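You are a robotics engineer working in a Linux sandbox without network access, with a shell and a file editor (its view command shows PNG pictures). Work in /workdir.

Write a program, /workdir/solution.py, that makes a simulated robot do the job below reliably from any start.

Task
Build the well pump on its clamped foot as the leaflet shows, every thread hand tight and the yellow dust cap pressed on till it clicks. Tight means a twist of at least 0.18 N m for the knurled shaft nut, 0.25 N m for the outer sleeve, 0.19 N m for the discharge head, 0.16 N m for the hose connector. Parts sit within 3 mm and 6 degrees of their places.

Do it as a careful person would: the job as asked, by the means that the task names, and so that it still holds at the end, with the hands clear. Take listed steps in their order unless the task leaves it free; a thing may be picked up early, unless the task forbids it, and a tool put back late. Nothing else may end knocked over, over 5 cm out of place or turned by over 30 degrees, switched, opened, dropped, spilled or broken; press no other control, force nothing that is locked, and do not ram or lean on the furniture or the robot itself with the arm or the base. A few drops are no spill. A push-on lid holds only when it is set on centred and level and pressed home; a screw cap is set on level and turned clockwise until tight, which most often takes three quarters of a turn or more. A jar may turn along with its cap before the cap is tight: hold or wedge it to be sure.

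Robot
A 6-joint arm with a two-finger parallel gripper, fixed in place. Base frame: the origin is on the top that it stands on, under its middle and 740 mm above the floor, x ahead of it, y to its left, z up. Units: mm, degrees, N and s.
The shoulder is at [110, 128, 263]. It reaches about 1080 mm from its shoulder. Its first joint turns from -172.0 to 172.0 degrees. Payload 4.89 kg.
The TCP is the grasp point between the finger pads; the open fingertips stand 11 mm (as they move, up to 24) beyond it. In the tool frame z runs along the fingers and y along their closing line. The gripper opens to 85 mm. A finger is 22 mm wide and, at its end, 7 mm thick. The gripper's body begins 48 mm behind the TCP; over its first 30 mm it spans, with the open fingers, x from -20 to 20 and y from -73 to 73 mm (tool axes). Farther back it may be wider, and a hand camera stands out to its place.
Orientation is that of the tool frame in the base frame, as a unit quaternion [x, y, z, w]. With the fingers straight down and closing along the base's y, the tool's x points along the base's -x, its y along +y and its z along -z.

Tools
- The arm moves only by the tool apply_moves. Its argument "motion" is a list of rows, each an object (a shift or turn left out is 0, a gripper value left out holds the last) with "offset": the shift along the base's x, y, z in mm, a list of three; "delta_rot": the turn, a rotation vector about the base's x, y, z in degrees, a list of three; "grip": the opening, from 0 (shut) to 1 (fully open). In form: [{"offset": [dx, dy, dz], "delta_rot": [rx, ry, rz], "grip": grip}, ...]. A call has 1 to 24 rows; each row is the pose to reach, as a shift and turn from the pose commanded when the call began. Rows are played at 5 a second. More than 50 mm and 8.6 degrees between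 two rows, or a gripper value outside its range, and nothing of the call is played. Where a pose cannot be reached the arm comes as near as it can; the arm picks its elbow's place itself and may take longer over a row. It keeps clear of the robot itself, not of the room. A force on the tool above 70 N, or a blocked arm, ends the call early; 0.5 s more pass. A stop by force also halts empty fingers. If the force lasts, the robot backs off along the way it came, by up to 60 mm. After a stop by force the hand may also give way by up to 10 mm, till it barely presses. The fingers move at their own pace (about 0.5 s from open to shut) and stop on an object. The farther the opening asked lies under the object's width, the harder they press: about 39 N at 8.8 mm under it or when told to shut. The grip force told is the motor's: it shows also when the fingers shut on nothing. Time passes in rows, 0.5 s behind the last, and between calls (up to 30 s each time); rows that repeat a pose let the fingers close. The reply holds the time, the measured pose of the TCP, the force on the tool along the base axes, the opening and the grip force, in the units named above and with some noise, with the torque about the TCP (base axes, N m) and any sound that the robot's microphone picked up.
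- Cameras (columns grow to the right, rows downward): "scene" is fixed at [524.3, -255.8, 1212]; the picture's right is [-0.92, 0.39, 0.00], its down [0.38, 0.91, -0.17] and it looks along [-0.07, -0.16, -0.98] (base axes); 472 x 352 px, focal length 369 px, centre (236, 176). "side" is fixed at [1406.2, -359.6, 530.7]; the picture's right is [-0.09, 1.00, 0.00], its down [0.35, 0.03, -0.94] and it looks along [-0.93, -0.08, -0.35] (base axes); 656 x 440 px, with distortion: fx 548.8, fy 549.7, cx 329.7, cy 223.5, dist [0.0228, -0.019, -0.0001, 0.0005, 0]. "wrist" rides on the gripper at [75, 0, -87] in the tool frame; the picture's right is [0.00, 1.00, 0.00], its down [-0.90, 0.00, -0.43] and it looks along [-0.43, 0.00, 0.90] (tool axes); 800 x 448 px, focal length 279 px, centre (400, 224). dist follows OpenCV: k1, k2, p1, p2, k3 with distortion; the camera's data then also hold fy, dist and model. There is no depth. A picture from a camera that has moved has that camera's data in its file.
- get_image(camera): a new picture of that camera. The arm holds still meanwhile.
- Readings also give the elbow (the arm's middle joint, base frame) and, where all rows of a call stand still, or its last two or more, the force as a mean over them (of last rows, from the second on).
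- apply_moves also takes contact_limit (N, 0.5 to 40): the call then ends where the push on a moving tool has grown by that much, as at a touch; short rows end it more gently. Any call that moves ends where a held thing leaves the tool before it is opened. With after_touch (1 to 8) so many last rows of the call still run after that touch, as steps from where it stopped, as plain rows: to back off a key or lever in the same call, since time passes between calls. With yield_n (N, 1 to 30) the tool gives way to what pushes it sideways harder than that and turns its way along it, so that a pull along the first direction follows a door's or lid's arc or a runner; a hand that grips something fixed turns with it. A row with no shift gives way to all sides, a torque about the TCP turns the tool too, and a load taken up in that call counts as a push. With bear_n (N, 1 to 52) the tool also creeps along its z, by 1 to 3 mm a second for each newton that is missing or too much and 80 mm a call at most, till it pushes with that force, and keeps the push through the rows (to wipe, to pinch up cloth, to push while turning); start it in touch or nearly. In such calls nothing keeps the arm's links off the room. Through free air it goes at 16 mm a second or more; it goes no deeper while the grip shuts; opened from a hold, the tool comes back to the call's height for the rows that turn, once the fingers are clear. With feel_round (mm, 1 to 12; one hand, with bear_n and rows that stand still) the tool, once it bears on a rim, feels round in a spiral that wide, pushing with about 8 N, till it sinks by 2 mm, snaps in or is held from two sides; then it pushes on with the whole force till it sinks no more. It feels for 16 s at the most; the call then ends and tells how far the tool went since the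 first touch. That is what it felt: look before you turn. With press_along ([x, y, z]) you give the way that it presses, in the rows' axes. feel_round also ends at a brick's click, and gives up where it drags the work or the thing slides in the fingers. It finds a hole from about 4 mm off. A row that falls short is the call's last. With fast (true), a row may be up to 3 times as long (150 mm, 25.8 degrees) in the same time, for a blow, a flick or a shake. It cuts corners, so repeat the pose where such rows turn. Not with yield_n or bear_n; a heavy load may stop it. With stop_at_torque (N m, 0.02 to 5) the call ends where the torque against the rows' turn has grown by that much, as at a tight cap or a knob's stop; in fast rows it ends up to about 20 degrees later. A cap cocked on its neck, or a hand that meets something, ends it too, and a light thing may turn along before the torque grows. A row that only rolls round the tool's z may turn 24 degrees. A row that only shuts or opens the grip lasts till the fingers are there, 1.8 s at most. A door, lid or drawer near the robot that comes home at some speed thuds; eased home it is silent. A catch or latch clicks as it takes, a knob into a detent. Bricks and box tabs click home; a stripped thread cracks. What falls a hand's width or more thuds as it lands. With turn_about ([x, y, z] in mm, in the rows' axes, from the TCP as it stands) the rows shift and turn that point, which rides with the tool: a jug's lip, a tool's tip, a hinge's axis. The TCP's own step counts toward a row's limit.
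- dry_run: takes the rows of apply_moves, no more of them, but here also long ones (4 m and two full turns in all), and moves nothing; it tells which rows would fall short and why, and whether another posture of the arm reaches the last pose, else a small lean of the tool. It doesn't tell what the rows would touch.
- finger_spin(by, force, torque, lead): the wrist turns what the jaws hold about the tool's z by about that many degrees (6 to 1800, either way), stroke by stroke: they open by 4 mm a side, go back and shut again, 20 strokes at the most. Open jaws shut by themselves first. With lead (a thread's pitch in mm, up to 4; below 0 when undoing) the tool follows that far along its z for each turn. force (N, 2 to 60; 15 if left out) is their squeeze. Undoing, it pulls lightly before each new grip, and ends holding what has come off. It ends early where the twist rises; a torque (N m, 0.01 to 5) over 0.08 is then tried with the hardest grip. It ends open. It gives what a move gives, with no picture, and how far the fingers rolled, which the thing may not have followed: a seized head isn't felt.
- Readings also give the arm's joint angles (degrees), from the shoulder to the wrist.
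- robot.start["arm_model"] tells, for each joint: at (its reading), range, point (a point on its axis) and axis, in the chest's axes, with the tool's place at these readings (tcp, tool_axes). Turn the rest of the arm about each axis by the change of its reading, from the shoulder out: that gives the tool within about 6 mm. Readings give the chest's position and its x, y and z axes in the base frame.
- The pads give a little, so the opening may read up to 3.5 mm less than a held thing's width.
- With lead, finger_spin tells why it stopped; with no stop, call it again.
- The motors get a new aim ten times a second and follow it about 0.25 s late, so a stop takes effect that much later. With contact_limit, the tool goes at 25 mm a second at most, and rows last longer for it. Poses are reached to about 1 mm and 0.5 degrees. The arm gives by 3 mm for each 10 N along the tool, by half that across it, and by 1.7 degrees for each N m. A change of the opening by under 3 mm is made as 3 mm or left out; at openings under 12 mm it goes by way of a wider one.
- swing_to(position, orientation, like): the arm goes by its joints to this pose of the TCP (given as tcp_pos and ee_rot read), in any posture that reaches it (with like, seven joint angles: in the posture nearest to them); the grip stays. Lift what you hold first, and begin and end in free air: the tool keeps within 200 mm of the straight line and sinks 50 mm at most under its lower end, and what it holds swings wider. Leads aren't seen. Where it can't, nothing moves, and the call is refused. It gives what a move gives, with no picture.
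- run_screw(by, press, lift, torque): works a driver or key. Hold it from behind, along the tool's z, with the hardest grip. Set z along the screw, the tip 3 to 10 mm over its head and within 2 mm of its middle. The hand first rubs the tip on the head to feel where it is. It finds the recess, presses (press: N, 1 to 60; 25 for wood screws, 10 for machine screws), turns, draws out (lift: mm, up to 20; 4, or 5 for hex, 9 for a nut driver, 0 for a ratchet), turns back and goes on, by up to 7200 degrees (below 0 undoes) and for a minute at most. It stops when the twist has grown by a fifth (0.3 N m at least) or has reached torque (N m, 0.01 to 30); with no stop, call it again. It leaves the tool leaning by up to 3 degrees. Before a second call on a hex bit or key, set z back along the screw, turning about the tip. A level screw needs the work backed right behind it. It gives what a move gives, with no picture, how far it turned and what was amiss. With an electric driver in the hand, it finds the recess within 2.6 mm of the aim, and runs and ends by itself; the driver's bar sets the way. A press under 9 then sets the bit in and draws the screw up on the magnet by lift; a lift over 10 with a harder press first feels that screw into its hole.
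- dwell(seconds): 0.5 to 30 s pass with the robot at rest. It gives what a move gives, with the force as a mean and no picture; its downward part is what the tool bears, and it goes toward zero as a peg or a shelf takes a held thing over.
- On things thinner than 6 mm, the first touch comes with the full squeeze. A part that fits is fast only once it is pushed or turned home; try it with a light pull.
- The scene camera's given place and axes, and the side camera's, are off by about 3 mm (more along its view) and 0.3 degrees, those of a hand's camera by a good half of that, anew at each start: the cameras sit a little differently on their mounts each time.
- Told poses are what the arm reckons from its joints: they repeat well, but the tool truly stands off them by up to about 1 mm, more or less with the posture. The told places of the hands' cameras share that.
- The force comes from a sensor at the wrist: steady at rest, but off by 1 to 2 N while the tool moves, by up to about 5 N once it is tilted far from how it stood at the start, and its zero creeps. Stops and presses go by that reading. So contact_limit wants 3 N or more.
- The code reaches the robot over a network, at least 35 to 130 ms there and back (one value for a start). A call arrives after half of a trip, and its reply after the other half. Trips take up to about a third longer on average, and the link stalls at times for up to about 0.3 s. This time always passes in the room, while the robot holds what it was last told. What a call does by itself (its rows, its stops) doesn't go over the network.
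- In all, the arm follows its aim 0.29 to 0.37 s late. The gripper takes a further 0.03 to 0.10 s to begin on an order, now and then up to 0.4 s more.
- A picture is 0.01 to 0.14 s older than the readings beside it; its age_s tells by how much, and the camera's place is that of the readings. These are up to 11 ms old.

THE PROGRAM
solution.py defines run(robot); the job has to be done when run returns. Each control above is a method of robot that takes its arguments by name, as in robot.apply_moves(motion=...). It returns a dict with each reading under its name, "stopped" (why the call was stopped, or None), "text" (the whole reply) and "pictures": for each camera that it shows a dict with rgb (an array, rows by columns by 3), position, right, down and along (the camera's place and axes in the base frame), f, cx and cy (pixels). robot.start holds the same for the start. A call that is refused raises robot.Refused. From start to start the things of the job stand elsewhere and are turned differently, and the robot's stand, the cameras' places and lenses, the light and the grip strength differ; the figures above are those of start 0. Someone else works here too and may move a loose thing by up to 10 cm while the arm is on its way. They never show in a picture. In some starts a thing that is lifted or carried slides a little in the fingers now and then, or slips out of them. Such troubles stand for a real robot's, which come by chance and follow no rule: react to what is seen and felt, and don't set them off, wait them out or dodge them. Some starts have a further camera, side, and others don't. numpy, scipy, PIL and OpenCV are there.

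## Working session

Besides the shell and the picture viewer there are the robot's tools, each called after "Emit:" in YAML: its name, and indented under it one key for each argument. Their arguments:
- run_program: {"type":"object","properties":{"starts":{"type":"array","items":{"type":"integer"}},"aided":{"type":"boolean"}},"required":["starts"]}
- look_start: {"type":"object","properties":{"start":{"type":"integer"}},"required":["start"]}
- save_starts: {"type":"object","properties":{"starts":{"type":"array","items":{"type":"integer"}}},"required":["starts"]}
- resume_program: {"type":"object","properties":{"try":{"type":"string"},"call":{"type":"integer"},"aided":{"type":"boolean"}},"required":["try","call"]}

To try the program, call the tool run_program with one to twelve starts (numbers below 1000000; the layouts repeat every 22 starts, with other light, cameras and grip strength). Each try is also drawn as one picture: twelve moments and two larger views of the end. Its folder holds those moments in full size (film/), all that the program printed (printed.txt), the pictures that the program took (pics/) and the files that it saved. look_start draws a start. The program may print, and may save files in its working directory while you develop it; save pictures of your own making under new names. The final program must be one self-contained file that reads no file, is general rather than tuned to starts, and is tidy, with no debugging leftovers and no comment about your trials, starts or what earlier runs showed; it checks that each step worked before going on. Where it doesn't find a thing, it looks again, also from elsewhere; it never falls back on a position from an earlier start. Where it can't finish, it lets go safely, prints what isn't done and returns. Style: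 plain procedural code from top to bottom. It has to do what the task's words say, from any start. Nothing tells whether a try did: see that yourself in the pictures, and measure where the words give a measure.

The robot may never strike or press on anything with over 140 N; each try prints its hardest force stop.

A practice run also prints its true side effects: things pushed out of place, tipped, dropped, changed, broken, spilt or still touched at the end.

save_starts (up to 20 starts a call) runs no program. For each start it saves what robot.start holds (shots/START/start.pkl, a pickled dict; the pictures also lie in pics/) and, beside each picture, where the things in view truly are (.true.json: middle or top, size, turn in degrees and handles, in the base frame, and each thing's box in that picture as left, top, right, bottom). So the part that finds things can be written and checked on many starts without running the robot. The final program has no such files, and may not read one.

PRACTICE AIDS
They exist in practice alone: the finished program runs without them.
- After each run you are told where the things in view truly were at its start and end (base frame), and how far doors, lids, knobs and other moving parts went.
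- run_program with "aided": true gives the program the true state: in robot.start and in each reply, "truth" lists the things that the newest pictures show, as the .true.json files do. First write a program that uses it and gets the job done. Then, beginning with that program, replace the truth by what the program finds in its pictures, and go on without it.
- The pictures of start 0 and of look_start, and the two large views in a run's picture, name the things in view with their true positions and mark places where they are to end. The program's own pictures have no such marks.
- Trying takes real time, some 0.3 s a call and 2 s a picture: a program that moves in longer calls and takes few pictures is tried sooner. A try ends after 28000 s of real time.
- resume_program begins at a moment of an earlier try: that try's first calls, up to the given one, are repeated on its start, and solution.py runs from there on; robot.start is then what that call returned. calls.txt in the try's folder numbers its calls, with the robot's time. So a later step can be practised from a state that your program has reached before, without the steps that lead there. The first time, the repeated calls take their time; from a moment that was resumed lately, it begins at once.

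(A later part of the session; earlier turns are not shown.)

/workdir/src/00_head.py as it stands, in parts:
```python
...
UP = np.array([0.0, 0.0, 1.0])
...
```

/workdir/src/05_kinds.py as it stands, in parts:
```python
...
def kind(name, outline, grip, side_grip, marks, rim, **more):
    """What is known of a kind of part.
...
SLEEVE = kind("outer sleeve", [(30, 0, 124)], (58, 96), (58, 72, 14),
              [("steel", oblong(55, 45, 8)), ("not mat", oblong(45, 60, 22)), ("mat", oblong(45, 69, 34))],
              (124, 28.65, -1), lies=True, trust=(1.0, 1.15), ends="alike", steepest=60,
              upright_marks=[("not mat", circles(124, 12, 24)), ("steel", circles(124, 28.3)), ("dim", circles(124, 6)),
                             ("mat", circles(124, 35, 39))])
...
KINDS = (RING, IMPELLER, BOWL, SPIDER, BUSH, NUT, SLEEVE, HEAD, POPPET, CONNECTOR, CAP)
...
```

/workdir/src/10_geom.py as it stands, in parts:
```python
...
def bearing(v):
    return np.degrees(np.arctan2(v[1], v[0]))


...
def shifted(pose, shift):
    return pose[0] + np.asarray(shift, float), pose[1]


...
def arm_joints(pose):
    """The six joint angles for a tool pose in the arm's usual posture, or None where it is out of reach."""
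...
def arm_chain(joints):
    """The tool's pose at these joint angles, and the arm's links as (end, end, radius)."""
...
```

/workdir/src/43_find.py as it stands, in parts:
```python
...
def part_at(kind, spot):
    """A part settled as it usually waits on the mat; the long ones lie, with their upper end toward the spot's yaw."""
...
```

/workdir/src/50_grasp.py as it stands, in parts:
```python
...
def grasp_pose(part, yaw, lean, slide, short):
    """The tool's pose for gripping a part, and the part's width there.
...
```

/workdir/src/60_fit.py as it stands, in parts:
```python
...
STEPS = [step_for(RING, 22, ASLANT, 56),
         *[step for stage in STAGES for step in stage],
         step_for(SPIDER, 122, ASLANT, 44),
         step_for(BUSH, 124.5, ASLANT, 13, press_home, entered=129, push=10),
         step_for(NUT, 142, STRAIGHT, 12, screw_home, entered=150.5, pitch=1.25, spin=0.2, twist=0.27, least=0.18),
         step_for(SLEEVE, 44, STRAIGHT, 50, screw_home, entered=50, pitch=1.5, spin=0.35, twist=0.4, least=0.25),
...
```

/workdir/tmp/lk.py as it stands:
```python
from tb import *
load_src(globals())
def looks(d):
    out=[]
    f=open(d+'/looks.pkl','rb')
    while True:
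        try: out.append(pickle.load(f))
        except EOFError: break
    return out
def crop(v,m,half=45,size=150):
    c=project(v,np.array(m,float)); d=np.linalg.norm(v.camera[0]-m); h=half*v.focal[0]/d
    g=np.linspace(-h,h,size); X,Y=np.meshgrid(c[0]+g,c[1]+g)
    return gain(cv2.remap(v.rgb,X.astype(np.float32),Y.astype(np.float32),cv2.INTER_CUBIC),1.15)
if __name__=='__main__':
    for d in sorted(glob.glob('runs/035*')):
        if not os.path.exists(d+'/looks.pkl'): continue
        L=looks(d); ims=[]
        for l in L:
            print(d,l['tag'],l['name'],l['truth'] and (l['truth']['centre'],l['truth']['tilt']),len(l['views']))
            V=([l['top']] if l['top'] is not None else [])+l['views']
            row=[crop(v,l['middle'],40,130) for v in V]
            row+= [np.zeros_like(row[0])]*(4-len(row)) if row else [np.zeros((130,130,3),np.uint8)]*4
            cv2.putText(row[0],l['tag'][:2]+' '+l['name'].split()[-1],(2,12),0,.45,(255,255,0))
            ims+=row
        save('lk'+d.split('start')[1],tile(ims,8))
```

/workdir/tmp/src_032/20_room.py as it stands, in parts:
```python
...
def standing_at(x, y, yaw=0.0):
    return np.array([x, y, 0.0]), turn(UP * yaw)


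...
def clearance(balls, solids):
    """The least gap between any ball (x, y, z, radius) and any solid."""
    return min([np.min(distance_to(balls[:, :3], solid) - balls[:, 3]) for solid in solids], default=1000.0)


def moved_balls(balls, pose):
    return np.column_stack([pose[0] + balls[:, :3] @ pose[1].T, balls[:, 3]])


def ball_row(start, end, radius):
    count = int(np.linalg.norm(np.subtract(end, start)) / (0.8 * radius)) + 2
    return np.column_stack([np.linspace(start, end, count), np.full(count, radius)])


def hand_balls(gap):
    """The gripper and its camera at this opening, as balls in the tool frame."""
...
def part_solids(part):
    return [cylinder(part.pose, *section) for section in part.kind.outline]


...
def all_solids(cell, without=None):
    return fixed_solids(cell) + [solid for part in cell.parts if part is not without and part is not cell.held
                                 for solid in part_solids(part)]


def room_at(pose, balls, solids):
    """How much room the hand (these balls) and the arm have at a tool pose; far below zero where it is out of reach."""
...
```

```bash
cd /workdir; for s in 100 107 108 109 110 111 112 113 114 115 116 117; do echo "$s: retries $(grep -c RETRY runs/038_start$s/printed.txt) lost $(grep -c LOST runs/038_start$s/printed.txt) noroute $(grep -c 'no route' runs/038_start$s/printed.txt) $(grep -E 'Stopped|built' runs/038_start$s/printed.txt | cut -c1-100)"; done; ./pr 038_start114 190 | awk '/DONE 10/{f=1} f' | grep -v "no route" | head -90
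```

```text
100: retries 11 lost 0 noroute 2 Stopped: the dust cap couldn't be fitted. Not fitted: dust cap
107: retries 3 lost 3 noroute 28 The pump is built.
108: retries 0 lost 0 noroute 6 The pump is built.
109: retries 3 lost 0 noroute 0 The pump is built.
110: retries 1 lost 0 noroute 0 The pump is built.
111: retries 1 lost 0 noroute 1 The pump is built.
112: retries 1 lost 1 noroute 0 The pump is built.
113: retries 0 lost 0 noroute 0 The pump is built.
114: retries 12 lost 2 noroute 24 Stopped: the shaft bush couldn't be fitted. Not fitted: shaft bush, knurled shaft nut, outer sleeve,
115: retries 2 lost 2 noroute 0 The pump is built.
116: retries 4 lost 1 noroute 0 The pump is built.
117: retries 1 lost 1 noroute 0 The pump is built.
== DONE 10 t 582.5
rim [-2.01 -0.52 -9.  ] 0.1 0.94
PICK shaft bush [ 157.11 -836.08    0.  ] 330.0 -25.0 18.66
  grip [-0.45 -0.34  0.  ] 0.42 0.96 24.0 30.4 y 0.14
    t 599.3 part [ -29.6 -212.1  190.7] F [-1.8, 0.6, -2.2] g 12.0 0.0 the held thing left the tool ['heard: thud']
RETRY
LOST shaft bush
6 hea 1.00/-1 nut 1.00/-1 pop 0.98/-1 sle 0.98/-1 cap 0.97/-1 con 0.84/-1
7 hea 1.00/-1 sle 1.00/-1 nut 1.00/-1 pop 1.00/-1 cap 0.99/-1 con 0.85/-1 bus 0.62/-1
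EXAMINED shaft bush [ 102.46 -641.32   11.13] tilt 71.81 low -0.07 match 0.86 4
RETRY
6 hea 1.00/-1 nut 1.00/-1 pop 0.98/-1 sle 0.97/-1 cap 0.97/-1 con 0.83/-1
6 hea 1.00/-1 nut 1.00/-1 sle 1.00/-1 pop 1.00/-1 cap 0.99/-1 con 0.85/-1
candidate 0.99 [ 106.47 -635.68    0.  ]
EXAMINED shaft bush [ 102.7  -641.2    11.13] tilt 71.81 low -0.06 match 0.86 4
EXAMINED shaft bush [  65.45 -613.2    31.54] tilt 49.12 low 18.85 match 0.71 2
RETRY
7 hea 1.00/-1 nut 1.00/-1 sle 0.98/-1 pop 0.98/-1 cap 0.97/-1 con 0.84/-1 bus 0.62/-1
EXAMINED shaft bush [ 102.64 -641.23   11.14] tilt 71.81 low -0.06 match 0.85 4
RETRY
7 hea 1.00/-1 nut 0.99/-1 sle 0.98/-1 pop 0.98/-1 cap 0.96/-1 con 0.84/-1 bus 0.63/-1
7 hea 1.00/-1 sle 1.00/-1 nut 1.00/-1 pop 1.00/-1 cap 0.99/-1 con 0.85/-1 bus 0.64/-1
EXAMINED shaft bush [ 102.61 -641.33   11.09] tilt 74.12 low -0.1 match 0.84 4
RETRY
6 hea 1.00/-1 nut 0.99/-1 sle 0.98/-1 pop 0.98/-1 cap 0.96/-1 con 0.84/-1
7 hea 1.00/-1 sle 1.00/-1 nut 1.00/-1 pop 1.00/-1 cap 0.99/-1 con 0.85/-1 bus 0.63/-1
EXAMINED shaft bush [ 102.61 -641.19   11.13] tilt 72.06 low -0.04 match 0.87 4
RETRY
6 hea 1.00/-1 nut 0.99/-1 sle 0.98/-1 pop 0.98/-1 cap 0.96/-1 con 0.84/-1
7 hea 1.00/-1 sle 1.00/-1 nut 1.00/-1 pop 1.00/-1 cap 0.99/-1 con 0.85/-1 bus 0.63/-1
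EXAMINED shaft bush [ 102.78 -641.39   11.13] tilt 72.27 low -0.01 match 0.86 4
RETRY
7 hea 1.00/-1 nut 0.99/-1 pop 0.98/-1 sle 0.98/-1 cap 0.96/-1 con 0.84/-1 bus 0.62/-1
7 hea 1.00/-1 nut 1.00/-1 sle 1.00/-1 pop 1.00/-1 cap 0.99/-1 con 0.85/-1 bus 0.63/-1
EXAMINED shaft bush [ 102.44 -641.36   11.17] tilt 73.5 low -0.04 match 0.85 4
RETRY
6 hea 1.00/-1 nut 0.99/-1 sle 0.98/-1 pop 0.98/-1 cap 0.96/-1 con 0.84/-1
7 hea 1.00/-1 nut 1.00/-1 sle 1.00/-1 pop 1.00/-1 cap 0.99/-1 con 0.85/-1 bus 0.64/-1
EXAMINED shaft bush [ 102.74 -641.24   11.22] tilt 71.72 low -0.11 match 0.85 4
RETRY
6 hea 1.00/-1 nut 1.00/-1 sle 0.98/-1 pop 0.98/-1 cap 0.96/-1 con 0.83/-1
7 hea 1.00/-1 nut 1.00/-1 sle 1.00/-1 pop 1.00/-1 cap 0.99/-1 con 0.84/-1 bus 0.63/-1
EXAMINED shaft bush [ 102.53 -641.31   11.07] tilt 74.17 low -0.11 match 0.84 4
RETRY
7 hea 1.00/-1 nut 0.99/-1 pop 0.98/-1 sle 0.98/-1 cap 0.96/-1 con 0.83/-1 bus 0.62/-1
7 hea 1.00/-1 sle 1.00/-1 pop 1.00/-1 nut 1.00/-1 cap 0.99/-1 con 0.85/-1 bus 0.62/-1
Stopped: the shaft bush couldn't be fitted. Not fitted: shaft bush, knurled shaft nut, outer sleeve, discharge head, valve poppet, hose connector, dust cap
```

```bash
cd /workdir && ./pr 038_start100 190 | awk '/DONE 16/{f=1} f' | head -70; echo; for s in 107 109 110 111 112 114 115 116 117; do echo "== $s"; ./pr 038_start$s 170 | grep -B2 -A1 "RETRY" | grep -v "no route" | head -24; done
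```

```text
== DONE 16 t 1377.4
rim [ 1.54  4.28 -8.5 ] 0.08 0.82
RETRY
1 cap 0.81/-1
rim [ 1.94 -1.48 -8.5 ] 0.07 0.72
RETRY
1 cap 0.81/-1
rim [ 2.01 -0.79 -8.5 ] 0.1 0.82
RETRY
1 cap 0.81/-1
  ends [2.5  2.66]
EXAMINED dust cap [  36.23 -370.61    8.51] tilt 179.98 low 0.0 match 0.85 2
RETRY
1 cap 0.82/-1
1 cap 0.85/-1
  ends [2.5  2.67]
EXAMINED dust cap [  36.16 -370.92    8.51] tilt 179.95 low 0.0 match 0.85 2
RETRY
1 cap 0.81/-1
1 cap 0.85/-1
  ends [2.5  2.54]
EXAMINED dust cap [  36.32 -370.74    8.51] tilt 179.94 low -0.0 match 0.85 2
RETRY
1 cap 0.81/-1
1 cap 0.85/-1
  ends [2.5  2.69]
EXAMINED dust cap [  36.17 -370.54    8.51] tilt 179.95 low 0.0 match 0.85 2
RETRY
1 cap 0.81/-1
1 cap 0.85/-1
  ends [2.5 2.7]
EXAMINED dust cap [  35.81 -370.71    8.5 ] tilt 179.99 low -0.0 match 0.84 2
RETRY
1 cap 0.81/-1
1 cap 0.85/-1
  ends [2.56 2.5 ]
EXAMINED dust cap [  36.11 -370.65    8.51] tilt 179.95 low -0.0 match 0.85 2
RETRY
1 cap 0.82/-1
1 cap 0.85/-1
  ends [2.67 2.5 ]
EXAMINED dust cap [  36.08 -370.66    8.5 ] tilt 179.99 low -0.0 match 0.85 2
RETRY
1 cap 0.81/-1
1 cap 0.85/-1
Stopped: the dust cap couldn't be fitted. Not fitted: dust cap

== 107
  grip [-0.07 -0.9   0.  ] -0.22 0.89 50.8 34.0 y -0.84
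    t 408.4 part [  77.  -134.7  169.6] F [0.2, 1.1, -1.1] g 39.1 0.0 the held thing left the tool ['heard: thud']
RETRY
LOST bearing spider
--
  grip [-1.87 -0.87  0.  ] -0.45 0.89 58.0 33.7 y -0.89
    t 788.4 part [ 149.6 -140.9  188.8] F [0.1, 0.8, -1.1] g 46.5 0.1 the held thing left the tool ['heard: thud']
RETRY
LOST outer sleeve
--
  grip [-1.43 -0.19  0.  ] -0.07 0.71 42.8 33.5 y -0.44
    t 1034.2 part [-221.3  -27.1  176.4] F [0.2, 0.4, -1.4] g 30.4 0.1 the held thing left the tool 
RETRY
LOST discharge head
== 109
  grip [-2.32 -0.13  0.  ] -0.29 0.53 12.0 35.0 y 0.13
== DONE 15 t 1046.2
RETRY
2 cap 0.97/-1 con 0.79/-1
RETRY
2 cap 0.97/-1 con 0.79/-1
RETRY
2 cap 0.97/-1 con 0.79/-1
== 110
PICK stage impeller [ 459.76 -353.86    0.  ] 300.0 -25.0 19.93
   bad grip t 109.7 [463.5, -359.7, 26.1] F [0.4, -0.8, 0.9] g 28.3 0.0  
RETRY
16 bus 1.00/-1 imp 0.97/-1 pop 0.97/-1 imp 0.97/-1 imp 0.96/-1 nut 0.95/-1 imp 0.95/-1 sle 0.94/-1 bow 0.94/-1 cap 0.94/-1 hea 0.94/-1 bow 0.93/-1 bow 0.93/-1 spi 0.89/-1
== 111
PICK strainer ring [ 633.41 -299.94    0.  ] 320.0 -25.0 19.99
   L6 t 77.3 [637.6, -303.0, 34.2] F [0.5, -0.6, -0.9] g 72.3 0.0 TOUCH 
RETRY
== 112
  grip [-1.63  0.81  0.  ] 0.5 0.96 26.0 35.1 y 0.8
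    t 464.6 part [105.8 -92.  171.5] F [0.4, -0.3, 0.3] g 14.4 0.0 the held thing left the tool ['heard: thud']
RETRY
LOST knurled shaft nut
== 114
PICK diffuser bowl [ 204.37 -524.26    0.  ] 270.0 -25.0 19.98
   bad grip t 222.3 [205.0, -529.8, 26.5] F [-0.5, 1.1, -1.6] g 39.2 0.0  
RETRY
--
  grip [-0.56  0.58  0.  ] -0.2 0.81 40.0 30.8 y 0.3
    t 303.0 part [  35.3 -407.8  108.5] F [1.5, 0.4, -1.2] g 28.4 0.2 the held thing left the tool 
RETRY
LOST stage impeller
--
  grip [-0.45 -0.34  0.  ] 0.42 0.96 24.0 30.4 y 0.14
    t 599.3 part [ -29.6 -212.1  190.7] F [-1.8, 0.6, -2.2] g 12.0 0.0 the held thing left the tool ['heard: thud']
RETRY
LOST shaft bush
--
7 hea 1.00/-1 sle 1.00/-1 nut 1.00/-1 pop 1.00/-1 cap 0.99/-1 con 0.85/-1 bus 0.62/-1
EXAMINED shaft bush [ 102.46 -641.32   11.13] tilt 71.81 low -0.07 match 0.86 4
RETRY
--
EXAMINED shaft bush [ 102.7  -641.2    11.13] tilt 71.81 low -0.06 match 0.86 4
EXAMINED shaft bush [  65.45 -613.2    31.54] tilt 49.12 low 18.85 match 0.71 2
RETRY
--
7 hea 1.00/-1 nut 1.00/-1 sle 0.98/-1 pop 0.98/-1 cap 0.97/-1 con 0.84/-1 bus 0.62/-1
EXAMINED shaft bush [ 102.64 -641.23   11.14] tilt 71.81 low -0.06 match 0.85 4
== 115
  grip [-2.55  0.95  0.  ] 0.19 0.88 42.9 31.5 y 1.27
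    t 899.4 part [258.  -31.2  49.7] F [0.7, -0.5, 0.0] g 30.4 0.2 the held thing left the tool 
RETRY
LOST discharge head
--
PICK hose connector [585.25 -29.81  16.  ] -95.1 -55.0 13.57
    t 1137.9 part [208.9 153.5  32.1] F [-0.6, -0.3, 0.2] g 9.1 0.1 the held thing left the tool ['heard: thud']
RETRY
LOST hose connector
== 116
PICK stage impeller [780.22 -15.37   0.  ] 350.0 -25.0 19.96
   bad grip t 189.4 [787.2, -16.8, 26.5] F [0.0, 0.1, 0.8] g 28.3 0.0  
RETRY
14 nut 1.00/-1 bus 1.00/-1 hea 1.00/-1 imp 0.97/-1 spi 0.97/-1 imp 0.95/-1 imp 0.95/-1 pop 0.94/-1 sle 0.94/-1 bow 0.94/-1 bow 0.94/-1 bow 0.92/-1 cap 0.90/-1 con 0.84/-1
--
PICK outer sleeve [732.22  -2.23  29.5 ] -178.92 -50.0 14.18
   L6 t 792.4 [656.3, -3.2, 35.5] F [1.0, -1.2, -0.1] g 72.0 0.0 TOUCH 
RETRY
5 hea 1.00/-1 sle 0.97/-1 pop 0.94/-1 cap 0.89/-1 con 0.84/-1
--
PICK outer sleeve [732.67  -1.68  29.5 ] -178.79 -55.0 12.49
   L6 t 850.8 [656.4, -3.3, 39.4] F [0.6, -1.6, -0.3] g 72.0 0.0 TOUCH 
RETRY
5 hea 1.00/-1 sle 0.97/-1 pop 0.94/-1 cap 0.89/-1 con 0.84/-1
--
PICK hose connector [693.9   -5.37  20.73] 179.08 -50.0 15.09
    t 1346.6 part [233.6 144.4  70.9] F [0.8, -1.1, -1.5] g 8.4 0.0 the held thing left the tool 
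RETRY
LOST hose connector
== 117
  grip [-0.12 -0.13  0.  ] 0.2 1.0 50.4 35.1 y -0.01
    t 366.8 part [  67.5 -277.9  124.3] F [-0.8, -2.2, 0.4] g 38.8 0.0 the held thing left the tool 
RETRY
LOST diffuser bowl
```

```bash
cd /workdir && ls runs/038_start100 runs/038_start100/film | head -50; python3 - <<'E'
from PIL import Image
a=Image.open('/workdir/runs/038_start100/film.png'); print(a.size)
E
```

```text
runs/038_start100:
calls.txt
film
film.png
inhand.pkl
looks.pkl
pics
printed.txt
solution.py
state01.pkl
state02.pkl
state03.pkl
state04.pkl
state05.pkl
state06.pkl
state07.pkl
state08.pkl
state09.pkl
state10.pkl
state11.pkl
state12.pkl
state13.pkl
state14.pkl
state15.pkl
state16.pkl

runs/038_start100/film:
00_0s.png
01_52s.png
02_115s.png
03_183s.png
04_291s.png
05_459s.png
06_691s.png
07_951s.png
08_1225s.png
09_1520s.png
10_1873s.png
11_2261s.png
(1280, 1000)
```

View /workdir/runs/038_start100/film.png

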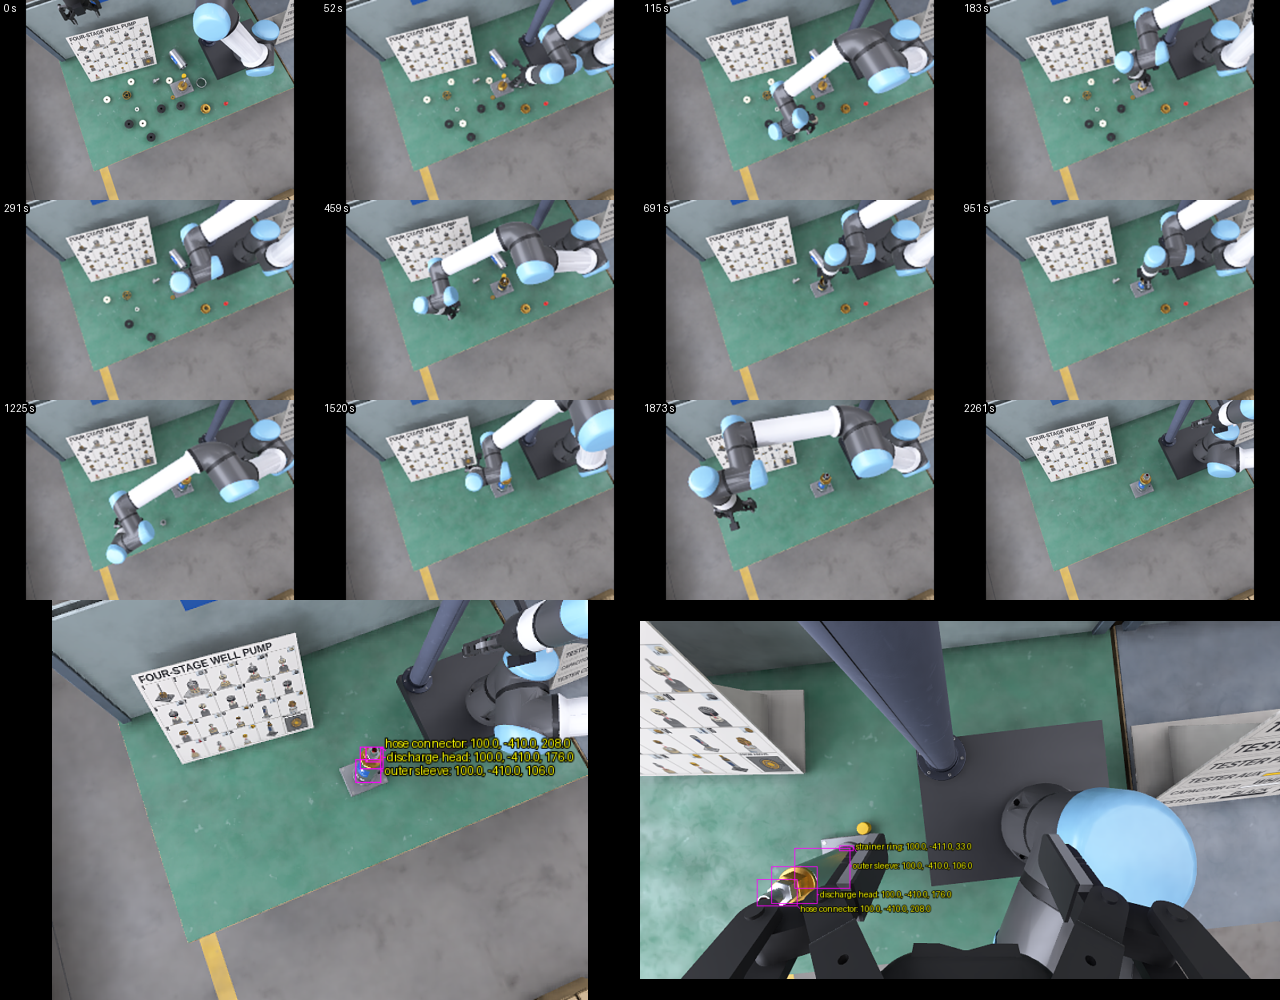

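View /workdir/runs/038_start114/film.png

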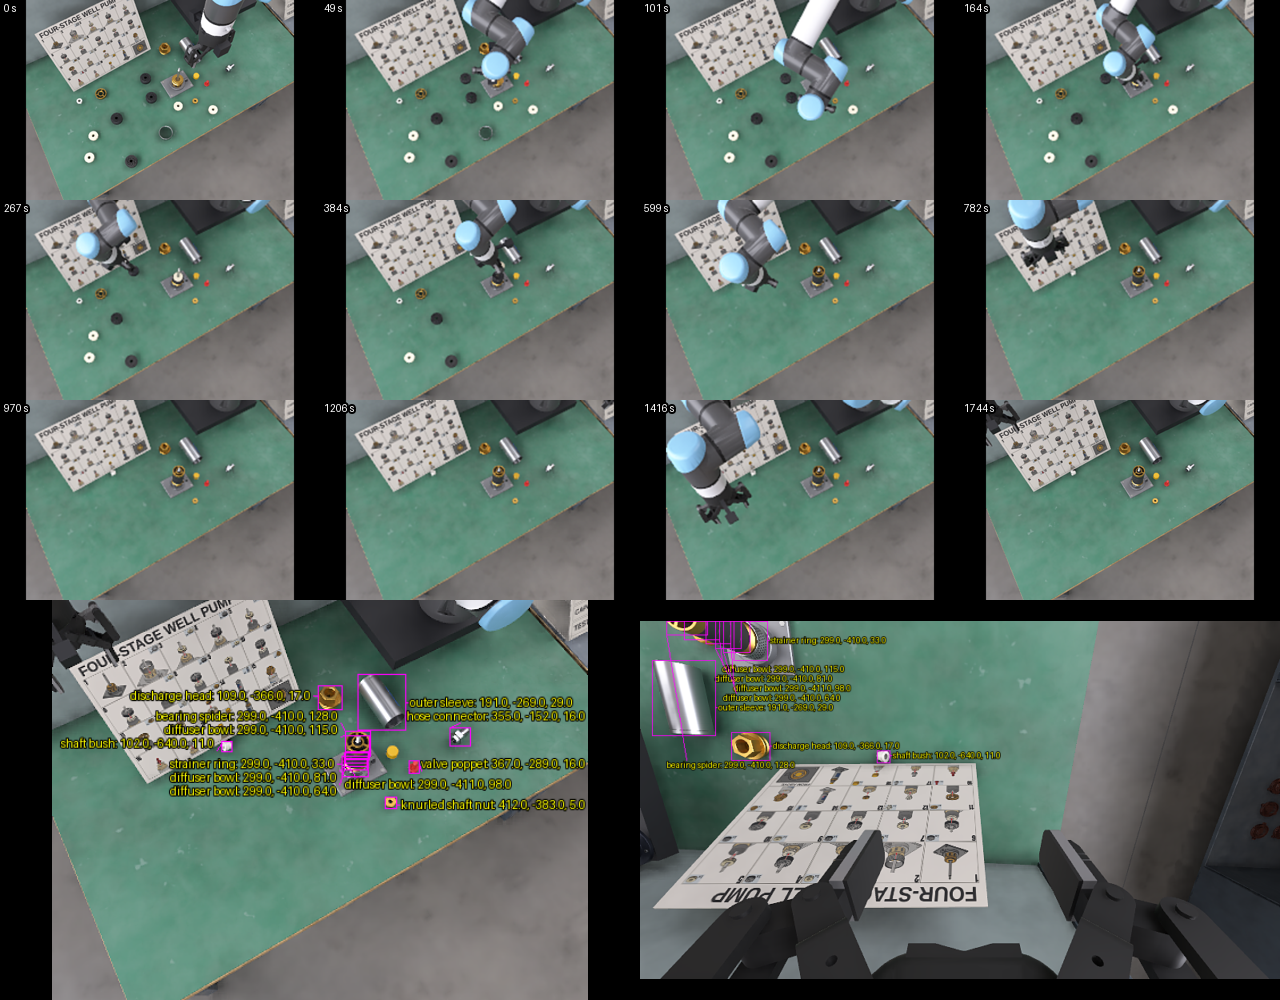

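```bash
cd /workdir && cat tb.py | head -40; cat > tmp/g1.py <<'E'
import sys,pickle; sys.path.insert(0,'tmp')
from lk import *
def state(path):
    d=pickle.load(open(path,'rb')); cell=SimpleNamespace(**d,steps=STEPS[17-d['left']:])
    for p in cell.parts: p.kind=[k for k in KINDS if k.name==p.kind.name][0]
    return cell
def rooms(pose,balls,solids):
    joints = arm_joints(pose)
    if joints is None: return None
    hand = moved_balls(balls, pose)
    links = [ball_row(*link) for link in arm_chain(joints)[1]]
    arm, wrist = np.vstack(links), np.vstack(links[3:] + [hand])
    long_links = np.vstack(links[:2])
    gaps = np.linalg.norm(wrist[:, None, :3] - long_links[None, :, :3], axis=2) - wrist[:, 3:] - long_links[:, 3]
    bulky = np.vstack([hand[hand[:, 3] > 8], arm])
    f=lambda b,S,o=0:(round(clearance(b,S),1),int(np.argmin([clearance(b,[s]) for s in S]))+o)
    return dict(hand=f(hand,solids),wr=f(np.vstack(links[2:]),solids),long=f(long_links,solids[3:],3),floor=round(np.min(bulky[:, 2] - bulky[:, 3]),1),self=round(gaps.min()+10,1),j=joints.round())
if __name__=='__main__':
    cell=state('runs/038_start100/state16.pkl'); p=cell.parts[0]; print(p.pose[0],cell.foot[0],bearing(cell.foot[1][:,0]),cell.leaflet[0],bearing(cell.leaflet[1][:,0]))
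    p.pose=standing_at(36.2,-370.7)
    S=all_solids(cell,p); out=[]
    for lean in range(-45,46,5):
        for yaw in range(0,360,5):
            pose,w=grasp_pose(p,yaw,lean,0,0); b=hand_balls(w+14)
            out.append((min(room_at(pose,b,S),room_at(shifted(pose,UP*45),b,S)),lean,yaw,pose))
    out.sort(key=lambda o:-o[0])
    for o in out[:8]: print(o[:3],rooms(o[3],b,S))
E
python3 tmp/g1.py
```

```text
import json,pickle,numpy as np,cv2,glob,os
from scipy.spatial.transform import Rotation as Rot
def loadpic(path):
    p=json.load(open(path[:-4]+'.json'))
    for k in ('position','right','down','along'): p[k]=np.array(p[k],float)
    p['rgb']=cv2.imread(path)[:,:,::-1].copy()
    return p
def start(i): return pickle.load(open(f'/workdir/shots/{i}/start.pkl','rb'))
def truth(i):
    th={}
    for c in ('scene','side','wrist'):
        try: t=json.load(open(f'/workdir/shots/{i}/pics/000_{c}.true.json'))['things']
        except Exception as e: continue
        for x in t: th[(x['name'],tuple(x['centre']))]=x
    return list(th.values())
def ray(p,u,v):
    x=(u-p['cx'])/p['f']; y=(v-p['cy'])/p.get('fy',p['f'])
    d=p['right']*x+p['down']*y+p['along']
    return d/np.linalg.norm(d)
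def onz(p,u,v,z):
    d=ray(p,u,v); return p['position']+d*(z-p['position'][2])/d[2]
def proj(p,X):
    d=np.asarray(X,float)-p['position']; z=d@p['along']
    return np.stack([p['cx']+p['f']*(d@p['right'])/z,p['cy']+p.get('fy',p['f'])*(d@p['down'])/z],-1)
def tri(obs):
    A=np.zeros((3,3));b=np.zeros(3)
    for p,u,v in obs:
        d=ray(p,u,v);M=np.eye(3)-np.outer(d,d);A+=M;b+=M@p['position']
    return np.linalg.solve(A,b)
def save(name,rgb): cv2.imwrite('/workdir/tmp/'+name+'.png',np.ascontiguousarray(rgb[:,:,::-1]))
def tile(ims,cols):
    h=max(i.shape[0] for i in ims);w=max(i.shape[1] for i in ims)
    rows=(len(ims)+cols-1)//cols
    m=np.zeros((rows*h,cols*w,3),np.uint8)
    for k,i in enumerate(ims): m[k//cols*h:k//cols*h+i.shape[0],k%cols*w:k%cols*w+i.shape[1]]=i
    return m
def ortho(p,c,z,half,res=0.2):
    n=int(round(half/res)); g=np.arange(-n,n+1)*res
    X,Y=np.meshgrid(c[0]+g,c[1]-g)
    uv=proj(p,np.stack([X,Y,np.full_like(X,z)],-1)).astype(np.float32)
[  35.92 -373.54    0.  ] [  98.99 -410.24    0.  ] 91.52 [-128.81 -700.72    0.  ] 83.64
(np.float64(-13.348934835035472), -35, 45) {'hand': (np.float64(-13.3), 25), 'wr': (np.float64(7.7), 0), 'long': (np.float64(20.9), 3), 'floor': np.float64(39.3), 'self': np.float64(46.7), 'j': array([-102.,   51.,  155.,  237.,  108., -152.])}
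(np.float64(-13.348934835035472), 35, 225) {'hand': (np.float64(-13.3), 25), 'wr': (np.float64(7.7), 0), 'long': (np.float64(20.9), 3), 'floor': np.float64(39.3), 'self': np.float64(46.7), 'j': array([-102.,   51.,  155.,  237.,  108.,   28.])}
(np.float64(-13.901002999971922), 25, 235) {'hand': (np.float64(-9.8), 25), 'wr': (np.float64(12.5), 3), 'long': (np.float64(-8.9), 3), 'floor': np.float64(43.2), 'self': np.float64(46.7), 'j': array([-110.,   42.,  157.,  223.,   96.,   13.])}
(np.float64(-13.901002999971965), -25, 55) {'hand': (np.float64(-9.8), 25), 'wr': (np.float64(12.5), 3), 'long': (np.float64(-8.9), 3), 'floor': np.float64(43.2), 'self': np.float64(46.7), 'j': array([-110.,   42.,  157.,  223.,   96., -167.])}
(np.float64(-13.979385597954174), 25, 230) {'hand': (np.float64(-14.0), 25), 'wr': (np.float64(13.5), 3), 'long': (np.float64(-1.5), 3), 'floor': np.float64(43.2), 'self': np.float64(46.7), 'j': array([-108.,   41.,  156.,  220.,   99.,   20.])}
(np.float64(-13.979385597954238), -25, 50) {'hand': (np.float64(-14.0), 25), 'wr': (np.float64(13.5), 3), 'long': (np.float64(-1.5), 3), 'floor': np.float64(43.2), 'self': np.float64(46.7), 'j': array([-108.,   41.,  156.,  220.,   99., -160.])}
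(np.float64(-15.59178215623501), 30, 225) {'hand': (np.float64(-15.6), 25), 'wr': (np.float64(18.3), 25), 'long': (np.float64(13.0), 3), 'floor': np.float64(41.4), 'self': np.float64(46.7), 'j': array([-104.,   45.,  155.,  227.,  105.,   27.])}
(np.float64(-15.591782156235016), -30, 45) {'hand': (np.float64(-15.6), 25), 'wr': (np.float64(18.3), 25), 'long': (np.float64(13.0), 3), 'floor': np.float64(41.4), 'self': np.float64(46.7), 'j': array([-104.,   45.,  155.,  227.,  105., -153.])}
```

```bash
cd /workdir && ./pr 038_start109 170 | awk '/DONE 15/{f=1} f' | head -32; echo ======; ./pr 038_start116 170 | awk '/DONE 12/{f=1} f' | grep -v -E "spin|twist" | head -70
```

```text
== DONE 15 t 1046.2
RETRY
2 cap 0.97/-1 con 0.79/-1
RETRY
2 cap 0.97/-1 con 0.79/-1
RETRY
2 cap 0.97/-1 con 0.79/-1
EXAMINED hose connector [479.15 -36.3   16.73] tilt 95.53 low -0.54 match 0.84 4
PICK hose connector [498.23 -45.99  18.8 ] 333.08 5.0 -19.49
PUT [713.5   35.76   0.  ] 25.5 tilt 95.63
   L5 t 1179.5 part [222.2 125.7  18.3] F [-0.1, 0.3, 0.2] g 20.4 35.0 TOUCH 
EXAMINED hose connector [713.07  39.21  16.98] tilt 91.94 low -0.46 match 0.77 4
PICK hose connector [731.6   28.33  17.71] 149.58 -45.0 16.07
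PUT [713.5   35.76   0.  ] 25.59 tilt 0.28
   L5 t 1224.2 part [203.7 135.6   0.4] F [0.1, 0.5, -1.9] g 20.8 35.3 TOUCH 
EXAMINED hose connector [713.62  34.68  21.51] tilt 0.04 low 0.0 match 0.71 4
rim [ -0.07   0.16 -21.5 ] -0.32 0.97
PICK hose connector [713.55  34.84   0.  ] 350.0 0.0 19.97
  grip [-0.93  0.05  0.  ] -0.44 1.0 20.8 34.7 y -0.1
   L6 t 1268.3 part [ -0.2  -0.1 191.5] F [-0.3, -0.6, 0.6] g 20.8 34.4 TOUCH 
   spin t 1319.2 [509.8, -100.6, 233.3] F [-0.6, -0.5, 0.1] g 32.0 0.1  ['fingers rolled: 720.0']
   spin t 1353.8 [509.7, -100.3, 232.1] F [-1.0, -0.2, 0.0] g 31.6 0.2 TWIST ['fingers rolled: 331.0']
  flats -4.53 2.68
  twist [0.22 0.23 0.25 0.26 0.28 0.28 0.29 0.29 0.3 ] 0.29 0.0 32.0
   L4 t 1387.1 [509.9, -100.1, 252.9] F [-0.5, -0.5, 2.0] g 12.4 0.1 TOUCH 
  top 0.2
== DONE 16 t 1388.2
rim [ 0.38  0.66 -8.5 ] 0.06 0.82
PICK dust cap [322.62 -97.67   0.  ] 310.0 -10.0 19.98
  grip [-0.27 -0.06  0.  ] -0.78 0.64 26.8 34.1 y -0.24
PUT [713.5   35.76   0.  ] 26.61 tilt 0.15
   L5 t 1410.9 part [203.9 135.9  -0.5] F [-0.3, -0.8, 1.0] g 26.8 34.3 TOUCH 
======
== DONE 12 t 751.5
band [459.1  -41.97 176.57] 0.21
PICK outer sleeve [520.99 -45.67  29.5 ] 356.57 0.0 15.4
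PUT [671.04  -5.75   0.  ] 26.07 tilt 90.01
   L5 t 774.0 part [272.3 144.1  29.3] F [0.5, -0.6, -1.2] g 57.7 41.8 TOUCH 
band [ 670.23   -3.41 -178.92] 0.21
PICK outer sleeve [732.22  -2.23  29.5 ] -178.92 -50.0 14.18
   L6 t 792.4 [656.3, -3.2, 35.5] F [1.0, -1.2, -0.1] g 72.0 0.0 TOUCH 
RETRY
5 hea 1.00/-1 sle 0.97/-1 pop 0.94/-1 cap 0.89/-1 con 0.84/-1
band [670.69  -2.99 181.21] 0.21
PICK outer sleeve [732.67  -1.68  29.5 ] -178.79 -55.0 12.49
   L6 t 850.8 [656.4, -3.3, 39.4] F [0.6, -1.6, -0.3] g 72.0 0.0 TOUCH 
RETRY
5 hea 1.00/-1 sle 0.97/-1 pop 0.94/-1 cap 0.89/-1 con 0.84/-1
band [670.65  -3.04 181.17] 0.22
PICK outer sleeve [732.64  -1.77  29.5 ] -178.83 -45.0 10.16
PUT [671.04  -5.75   0.  ] 26.88 tilt 0.07
   L5 t 922.4 part [210.2 144.    0. ] F [0.2, -1.1, -2.8] g 57.7 41.5 TOUCH 
rim [  0.59   0.69 -62.03] -0.21 0.74
PICK outer sleeve [671.63  -5.06   0.  ] 350.0 0.0 19.92
  grip [-2.46  0.37  0.  ] -0.68 0.89 58.0 41.6 y 0.1
   L6 t 954.2 part [ 0.4 -0.6 49.7] F [-0.2, -0.8, -1.8] g 58.0 41.9 TOUCH 
   L4 t 1096.3 [461.3, -150.2, 188.2] F [0.7, -0.7, 1.8] g 50.4 0.1 TOUCH 
  top -0.79
== DONE 13 t 1097.5
rim [ -1.08   1.21 -17.5 ] -0.18 0.65
PICK discharge head [294.3  -52.01   0.  ] 310.0 -20.0 16.61
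  grip [-0.85  1.33  0.  ] -0.14 0.67 42.8 42.2 y 1.37
PUT [671.04  -5.75   0.  ] 26.91 tilt 0.07
   L5 t 1119.3 part [210.1 144.1  -0.1] F [1.2, -0.7, -0.8] g 42.8 41.9 TOUCH 
rim [  0.99  -1.08 -17.53] -0.25 0.64
PICK discharge head [672.03  -6.83   0.  ] 350.0 0.0 19.92
  grip [-2.93  0.11  0.  ] 0.16 0.88 42.8 41.7 y 0.62
   L8 t 1142.1 part [  1.   -0.5 163.5] F [0.8, -1.2, -2.0] g 42.8 41.6 TOUCH 
   L4 t 1258.8 [460.6, -149.5, 217.5] F [0.3, -1.0, 2.0] g 28.3 0.1 TOUCH 
  top 0.1
== DONE 14 t 1260.0
rim [ -0.86  -1.16 -16.5 ] 0.32 0.99
PICK valve poppet [ 383.76 -338.66    0.  ] 300.0 0.0 19.93
  grip [-2.17  0.62  0.  ] 0.04 0.56 12.0 42.2 y 0.73
   L12 t 1281.5 part [ -0.2  -0.2 173.5] F [0.5, -1.1, 1.4] g 12.0 42.1 TOUCH 
== DONE 15 t 1284.4
PICK hose connector [ 461.92 -255.62   16.  ] 230.45 -5.0 6.5
PUT [671.04  -5.75   0.  ] 26.14 tilt 90.08
   L5 t 1310.3 part [231.6 143.7  14.7] F [0.6, -0.4, -0.8] g 20.4 42.0 TOUCH 
EXAMINED hose connector [672.87  -5.03  16.29] tilt 101.91 low -0.5 match 0.74 4
PICK hose connector [693.9   -5.37  20.73] 179.08 -50.0 15.09
    t 1346.6 part [233.6 144.4  70.9] F [0.8, -1.1, -1.5] g 8.4 0.0 the held thing left the tool 
RETRY
LOST hose connector
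2 cap 0.90/-1 con 0.84/-1
EXAMINED hose connector [657.9   -4.19  16.13] tilt 108.38 low 0.1 match 0.78 4
PICK hose connector [678.3   -3.95  22.91] -179.35 -55.0 12.95
PUT [671.04  -5.75   0.  ] 26.89 tilt 0.19
   L5 t 1429.1 part [210.7 144.3   5. ] F [1.0, -1.9, -0.6] g 20.7 41.3 TOUCH 
EXAMINED hose connector [679.08  -6.62  21.54] tilt 0.17 low 0.0 match 0.78 4
rim [ -0.03  -0.79 -21.5 ] -0.47 1.0
PICK hose connector [679.04  -7.41   0.  ] 350.0 0.0 19.92
  grip [-1.91  0.4   0.  ] -0.52 1.0 20.7 42.0 y 0.2
   L6 t 1477.5 part [ -0.1  -0.1 191.4] F [0.7, -0.2, 1.1] g 20.7 41.5 TOUCH 
  flats -6.08 2.51
   L4 t 1604.9 [460.6, -149.3, 253.1] F [0.4, -0.4, 0.9] g 12.3 0.0 TOUCH 
  top 0.4
== DONE 16 t 1606.1
rim [ 0.85  1.44 -8.5 ] -0.04 0.74
PICK dust cap [317.92  12.18   0.  ] 330.0 -10.0 19.97
  grip [-0.71 -0.09  0.  ] -0.78 0.89 26.9 41.4 y 0.54
PUT [671.04  -5.75   0.  ] 26.89 tilt 0.17
   L5 t 1627.1 part [210.8 143.5  -0.4] F [0.0, 0.0, 1.4] g 26.9 41.2 TOUCH 
```

```bash
cd /workdir && python3 - <<'E'
import glob,re,collections
for name in ('outer sleeve','hose connector'):
    C=collections.defaultdict(list)
    for f in sorted(glob.glob('runs/03[2-8]*/printed.txt')):
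        L=open(f).read().split('\n')
        for i,s in enumerate(L):
            if s.startswith('PICK '+name):
                m=re.match(r'PICK [a-z ]+\[(.*)\] (\S+) (\S+) (\S+)',s); z=float(m.group(1).split()[2])
                if z<3: continue
                nx=L[i+1]
                if nx.startswith('no route'): continue
                r='touch' if 'TOUCH' in nx else 'left' if 'left the' in nx else 'bad' if 'bad grip' in nx else 'ok'
                C[(float(m.group(3)), 'settled' if z in (16,29.5) else 'exam')].append(r if r=='ok' else r+':'+f[5:-12])
    print(name)
    for k in sorted(C): print('  ',k,dict(collections.Counter(C[k])))
E
```

```text
outer sleeve
   (-55.0, 'settled') {'touch:038_start116': 1}
   (-50.0, 'settled') {'touch:038_start116': 1}
   (-45.0, 'settled') {'ok': 16}
   (-40.0, 'settled') {'ok': 2}
   (-37.0, 'settled') {'ok': 1}
   (-35.0, 'settled') {'ok': 4}
   (-30.0, 'settled') {'ok': 3}
   (-20.0, 'exam') {'touch:036_start3': 1}
   (-20.0, 'settled') {'ok': 1}
   (-15.0, 'exam') {'touch:036_start3': 2}
   (-15.0, 'settled') {'ok': 2}
   (-10.0, 'exam') {'touch:036_start3': 2}
   (-10.0, 'settled') {'ok': 1}
   (-5.0, 'exam') {'touch:036_start3': 2, 'bad:036_start3': 1}
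   (0.0, 'settled') {'ok': 6}
   (40.0, 'settled') {'ok': 1}
hose connector
   (-55.0, 'exam') {'ok': 3}
   (-55.0, 'settled') {'left:038_start115': 1}
   (-50.0, 'exam') {'left:038_start116': 1}
   (-45.0, 'exam') {'ok': 1}
   (-45.0, 'settled') {'ok': 14, 'left:036_start20': 1}
   (-40.0, 'settled') {'ok': 3}
   (-35.0, 'exam') {'ok': 1}
   (-35.0, 'settled') {'ok': 3}
   (-30.0, 'settled') {'ok': 1}
   (-5.0, 'settled') {'ok': 1}
   (0.0, 'exam') {'ok': 2}
   (0.0, 'settled') {'ok': 6}
   (5.0, 'exam') {'ok': 1}
```

```bash
cd /workdir && cat > tmp/g2.py <<'E'
from g1 import *
p=part_at(SLEEVE,(500,0,180.))
for slide in (0,-20,-42,20):
  row=[]
  for lean in (-55,-50,-45,-40,-30,-20,0,20,30,40,45):
    pose,w=grasp_pose(p,180,lean,slide,0); b=hand_balls(w+14); b=b[b[:,3]>5]
    row.append('%d:%.1f'%(lean,clearance(moved_balls(b,pose),part_solids(p))))
  print(slide,*row)
p.pose=standing_at(500,0); pose,w=grasp_pose(p,180,0,0,0); print(clearance(moved_balls(b,pose),part_solids(p)))
for lean in (-45,-30,-20,-10,15,30,45):
    pose,w=grasp_pose(p,180,lean,0,0); print(lean,clearance(moved_balls(b,pose),part_solids(p)))
E
cd tmp && PYTHONPATH=/workdir python3 -c "
import os; os.chdir('/workdir'); import sys; sys.path.insert(0,'tmp'); exec(open('tmp/g2.py').read())"; grep -A3 "PICK outer sleeve" /workdir/runs/038_start100/printed.txt | cut -c1-150
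```

```text
PICK outer sleeve [  -8.49 -353.26   29.5 ] -167.16 40.0 -14.15
PUT [ 255.48 -593.1     0.  ] 24.23 tilt 90.0
   {'contact_limit': 5} t 787.5 part [ 187.3 -129.4   29.2] F [1.1, 0.9, -2.2] g 57.6 34.8 TOUCH 
band [ 258.74 -595.27 -120.86] 0.17
PICK outer sleeve [ 290.54 -542.05   29.5 ] -120.86 -45.0 19.47
PUT [ 255.48 -593.1     0.  ] 24.46 tilt 0.06
   {'contact_limit': 5} t 809.9 part [ 156.5 -182.6    0.3] F [1.9, 0.4, -2.2] g 58.0 34.7 TOUCH 
rim [ -0.27  -0.42 -62.03] -0.25 0.78
PICK outer sleeve [ 255.21 -593.52    0.  ] 280.0 0.0 19.9
  grip [-2.43 -0.55  0.  ] -0.69 0.96 58.0 34.5 y -0.57
   {'contact_limit': 6} t 838.8 part [ 0.4  0.2 49.7] F [-0.5, 0.0, -1.4] g 58.0 35.1 TOUCH 
   spin t 891.8 [99.9, -410.4, 162.3] F [-0.2, 0.9, 0.4] g 72.4 0.0  ['fingers rolled: 720.0']Traceback (most recent call last):
  File "<string>", line 2, in <module>
    import os; os.chdir('/workdir'); import sys; sys.path.insert(0,'tmp'); exec(open('tmp/g2.py').read())
                                                                           ~~~~^^^^^^^^^^^^^^^^^^^^^^^^^^
  File "<string>", line 1, in <module>
  File "/workdir/tmp/g1.py", line 2, in <module>
    from lk import *
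  File "/workdir/tmp/lk.py", line 1, in <module>
    from tb import *
  File "/workdir/tb.py", line 1, in <module>
    import json,pickle,numpy as np,cv2,glob,os
ModuleNotFoundError: No module named 'cv2'
```

```bash
cd /workdir && python3 tmp/g2.py
```

```text
0 -55:-0.6 -50:2.2 -45:5.0 -40:6.8 -30:7.4 -20:8.0 0:9.1 20:8.0 30:7.4 40:6.8 45:5.0
-20 -55:-3.9 -50:1.7 -45:5.0 -40:6.8 -30:7.4 -20:8.0 0:9.1 20:8.0 30:7.4 40:6.8 45:5.0
-42 -55:-15.6 -50:-13.4 -45:-6.5 -40:1.6 -30:7.4 -20:8.0 0:9.1 20:8.0 30:7.4 40:6.8 45:6.5
20 -55:6.2 -50:6.3 -45:6.5 -40:6.8 -30:7.4 -20:8.0 0:9.1 20:8.0 30:7.4 40:6.8 45:5.0
6.838861495372784
-45 8.357619947392251
-30 8.346377500476885
-20 7.824367977462906
-10 7.119531917586869
15 7.466245992258077
30 8.34637750047688
45 8.357619947392251
```

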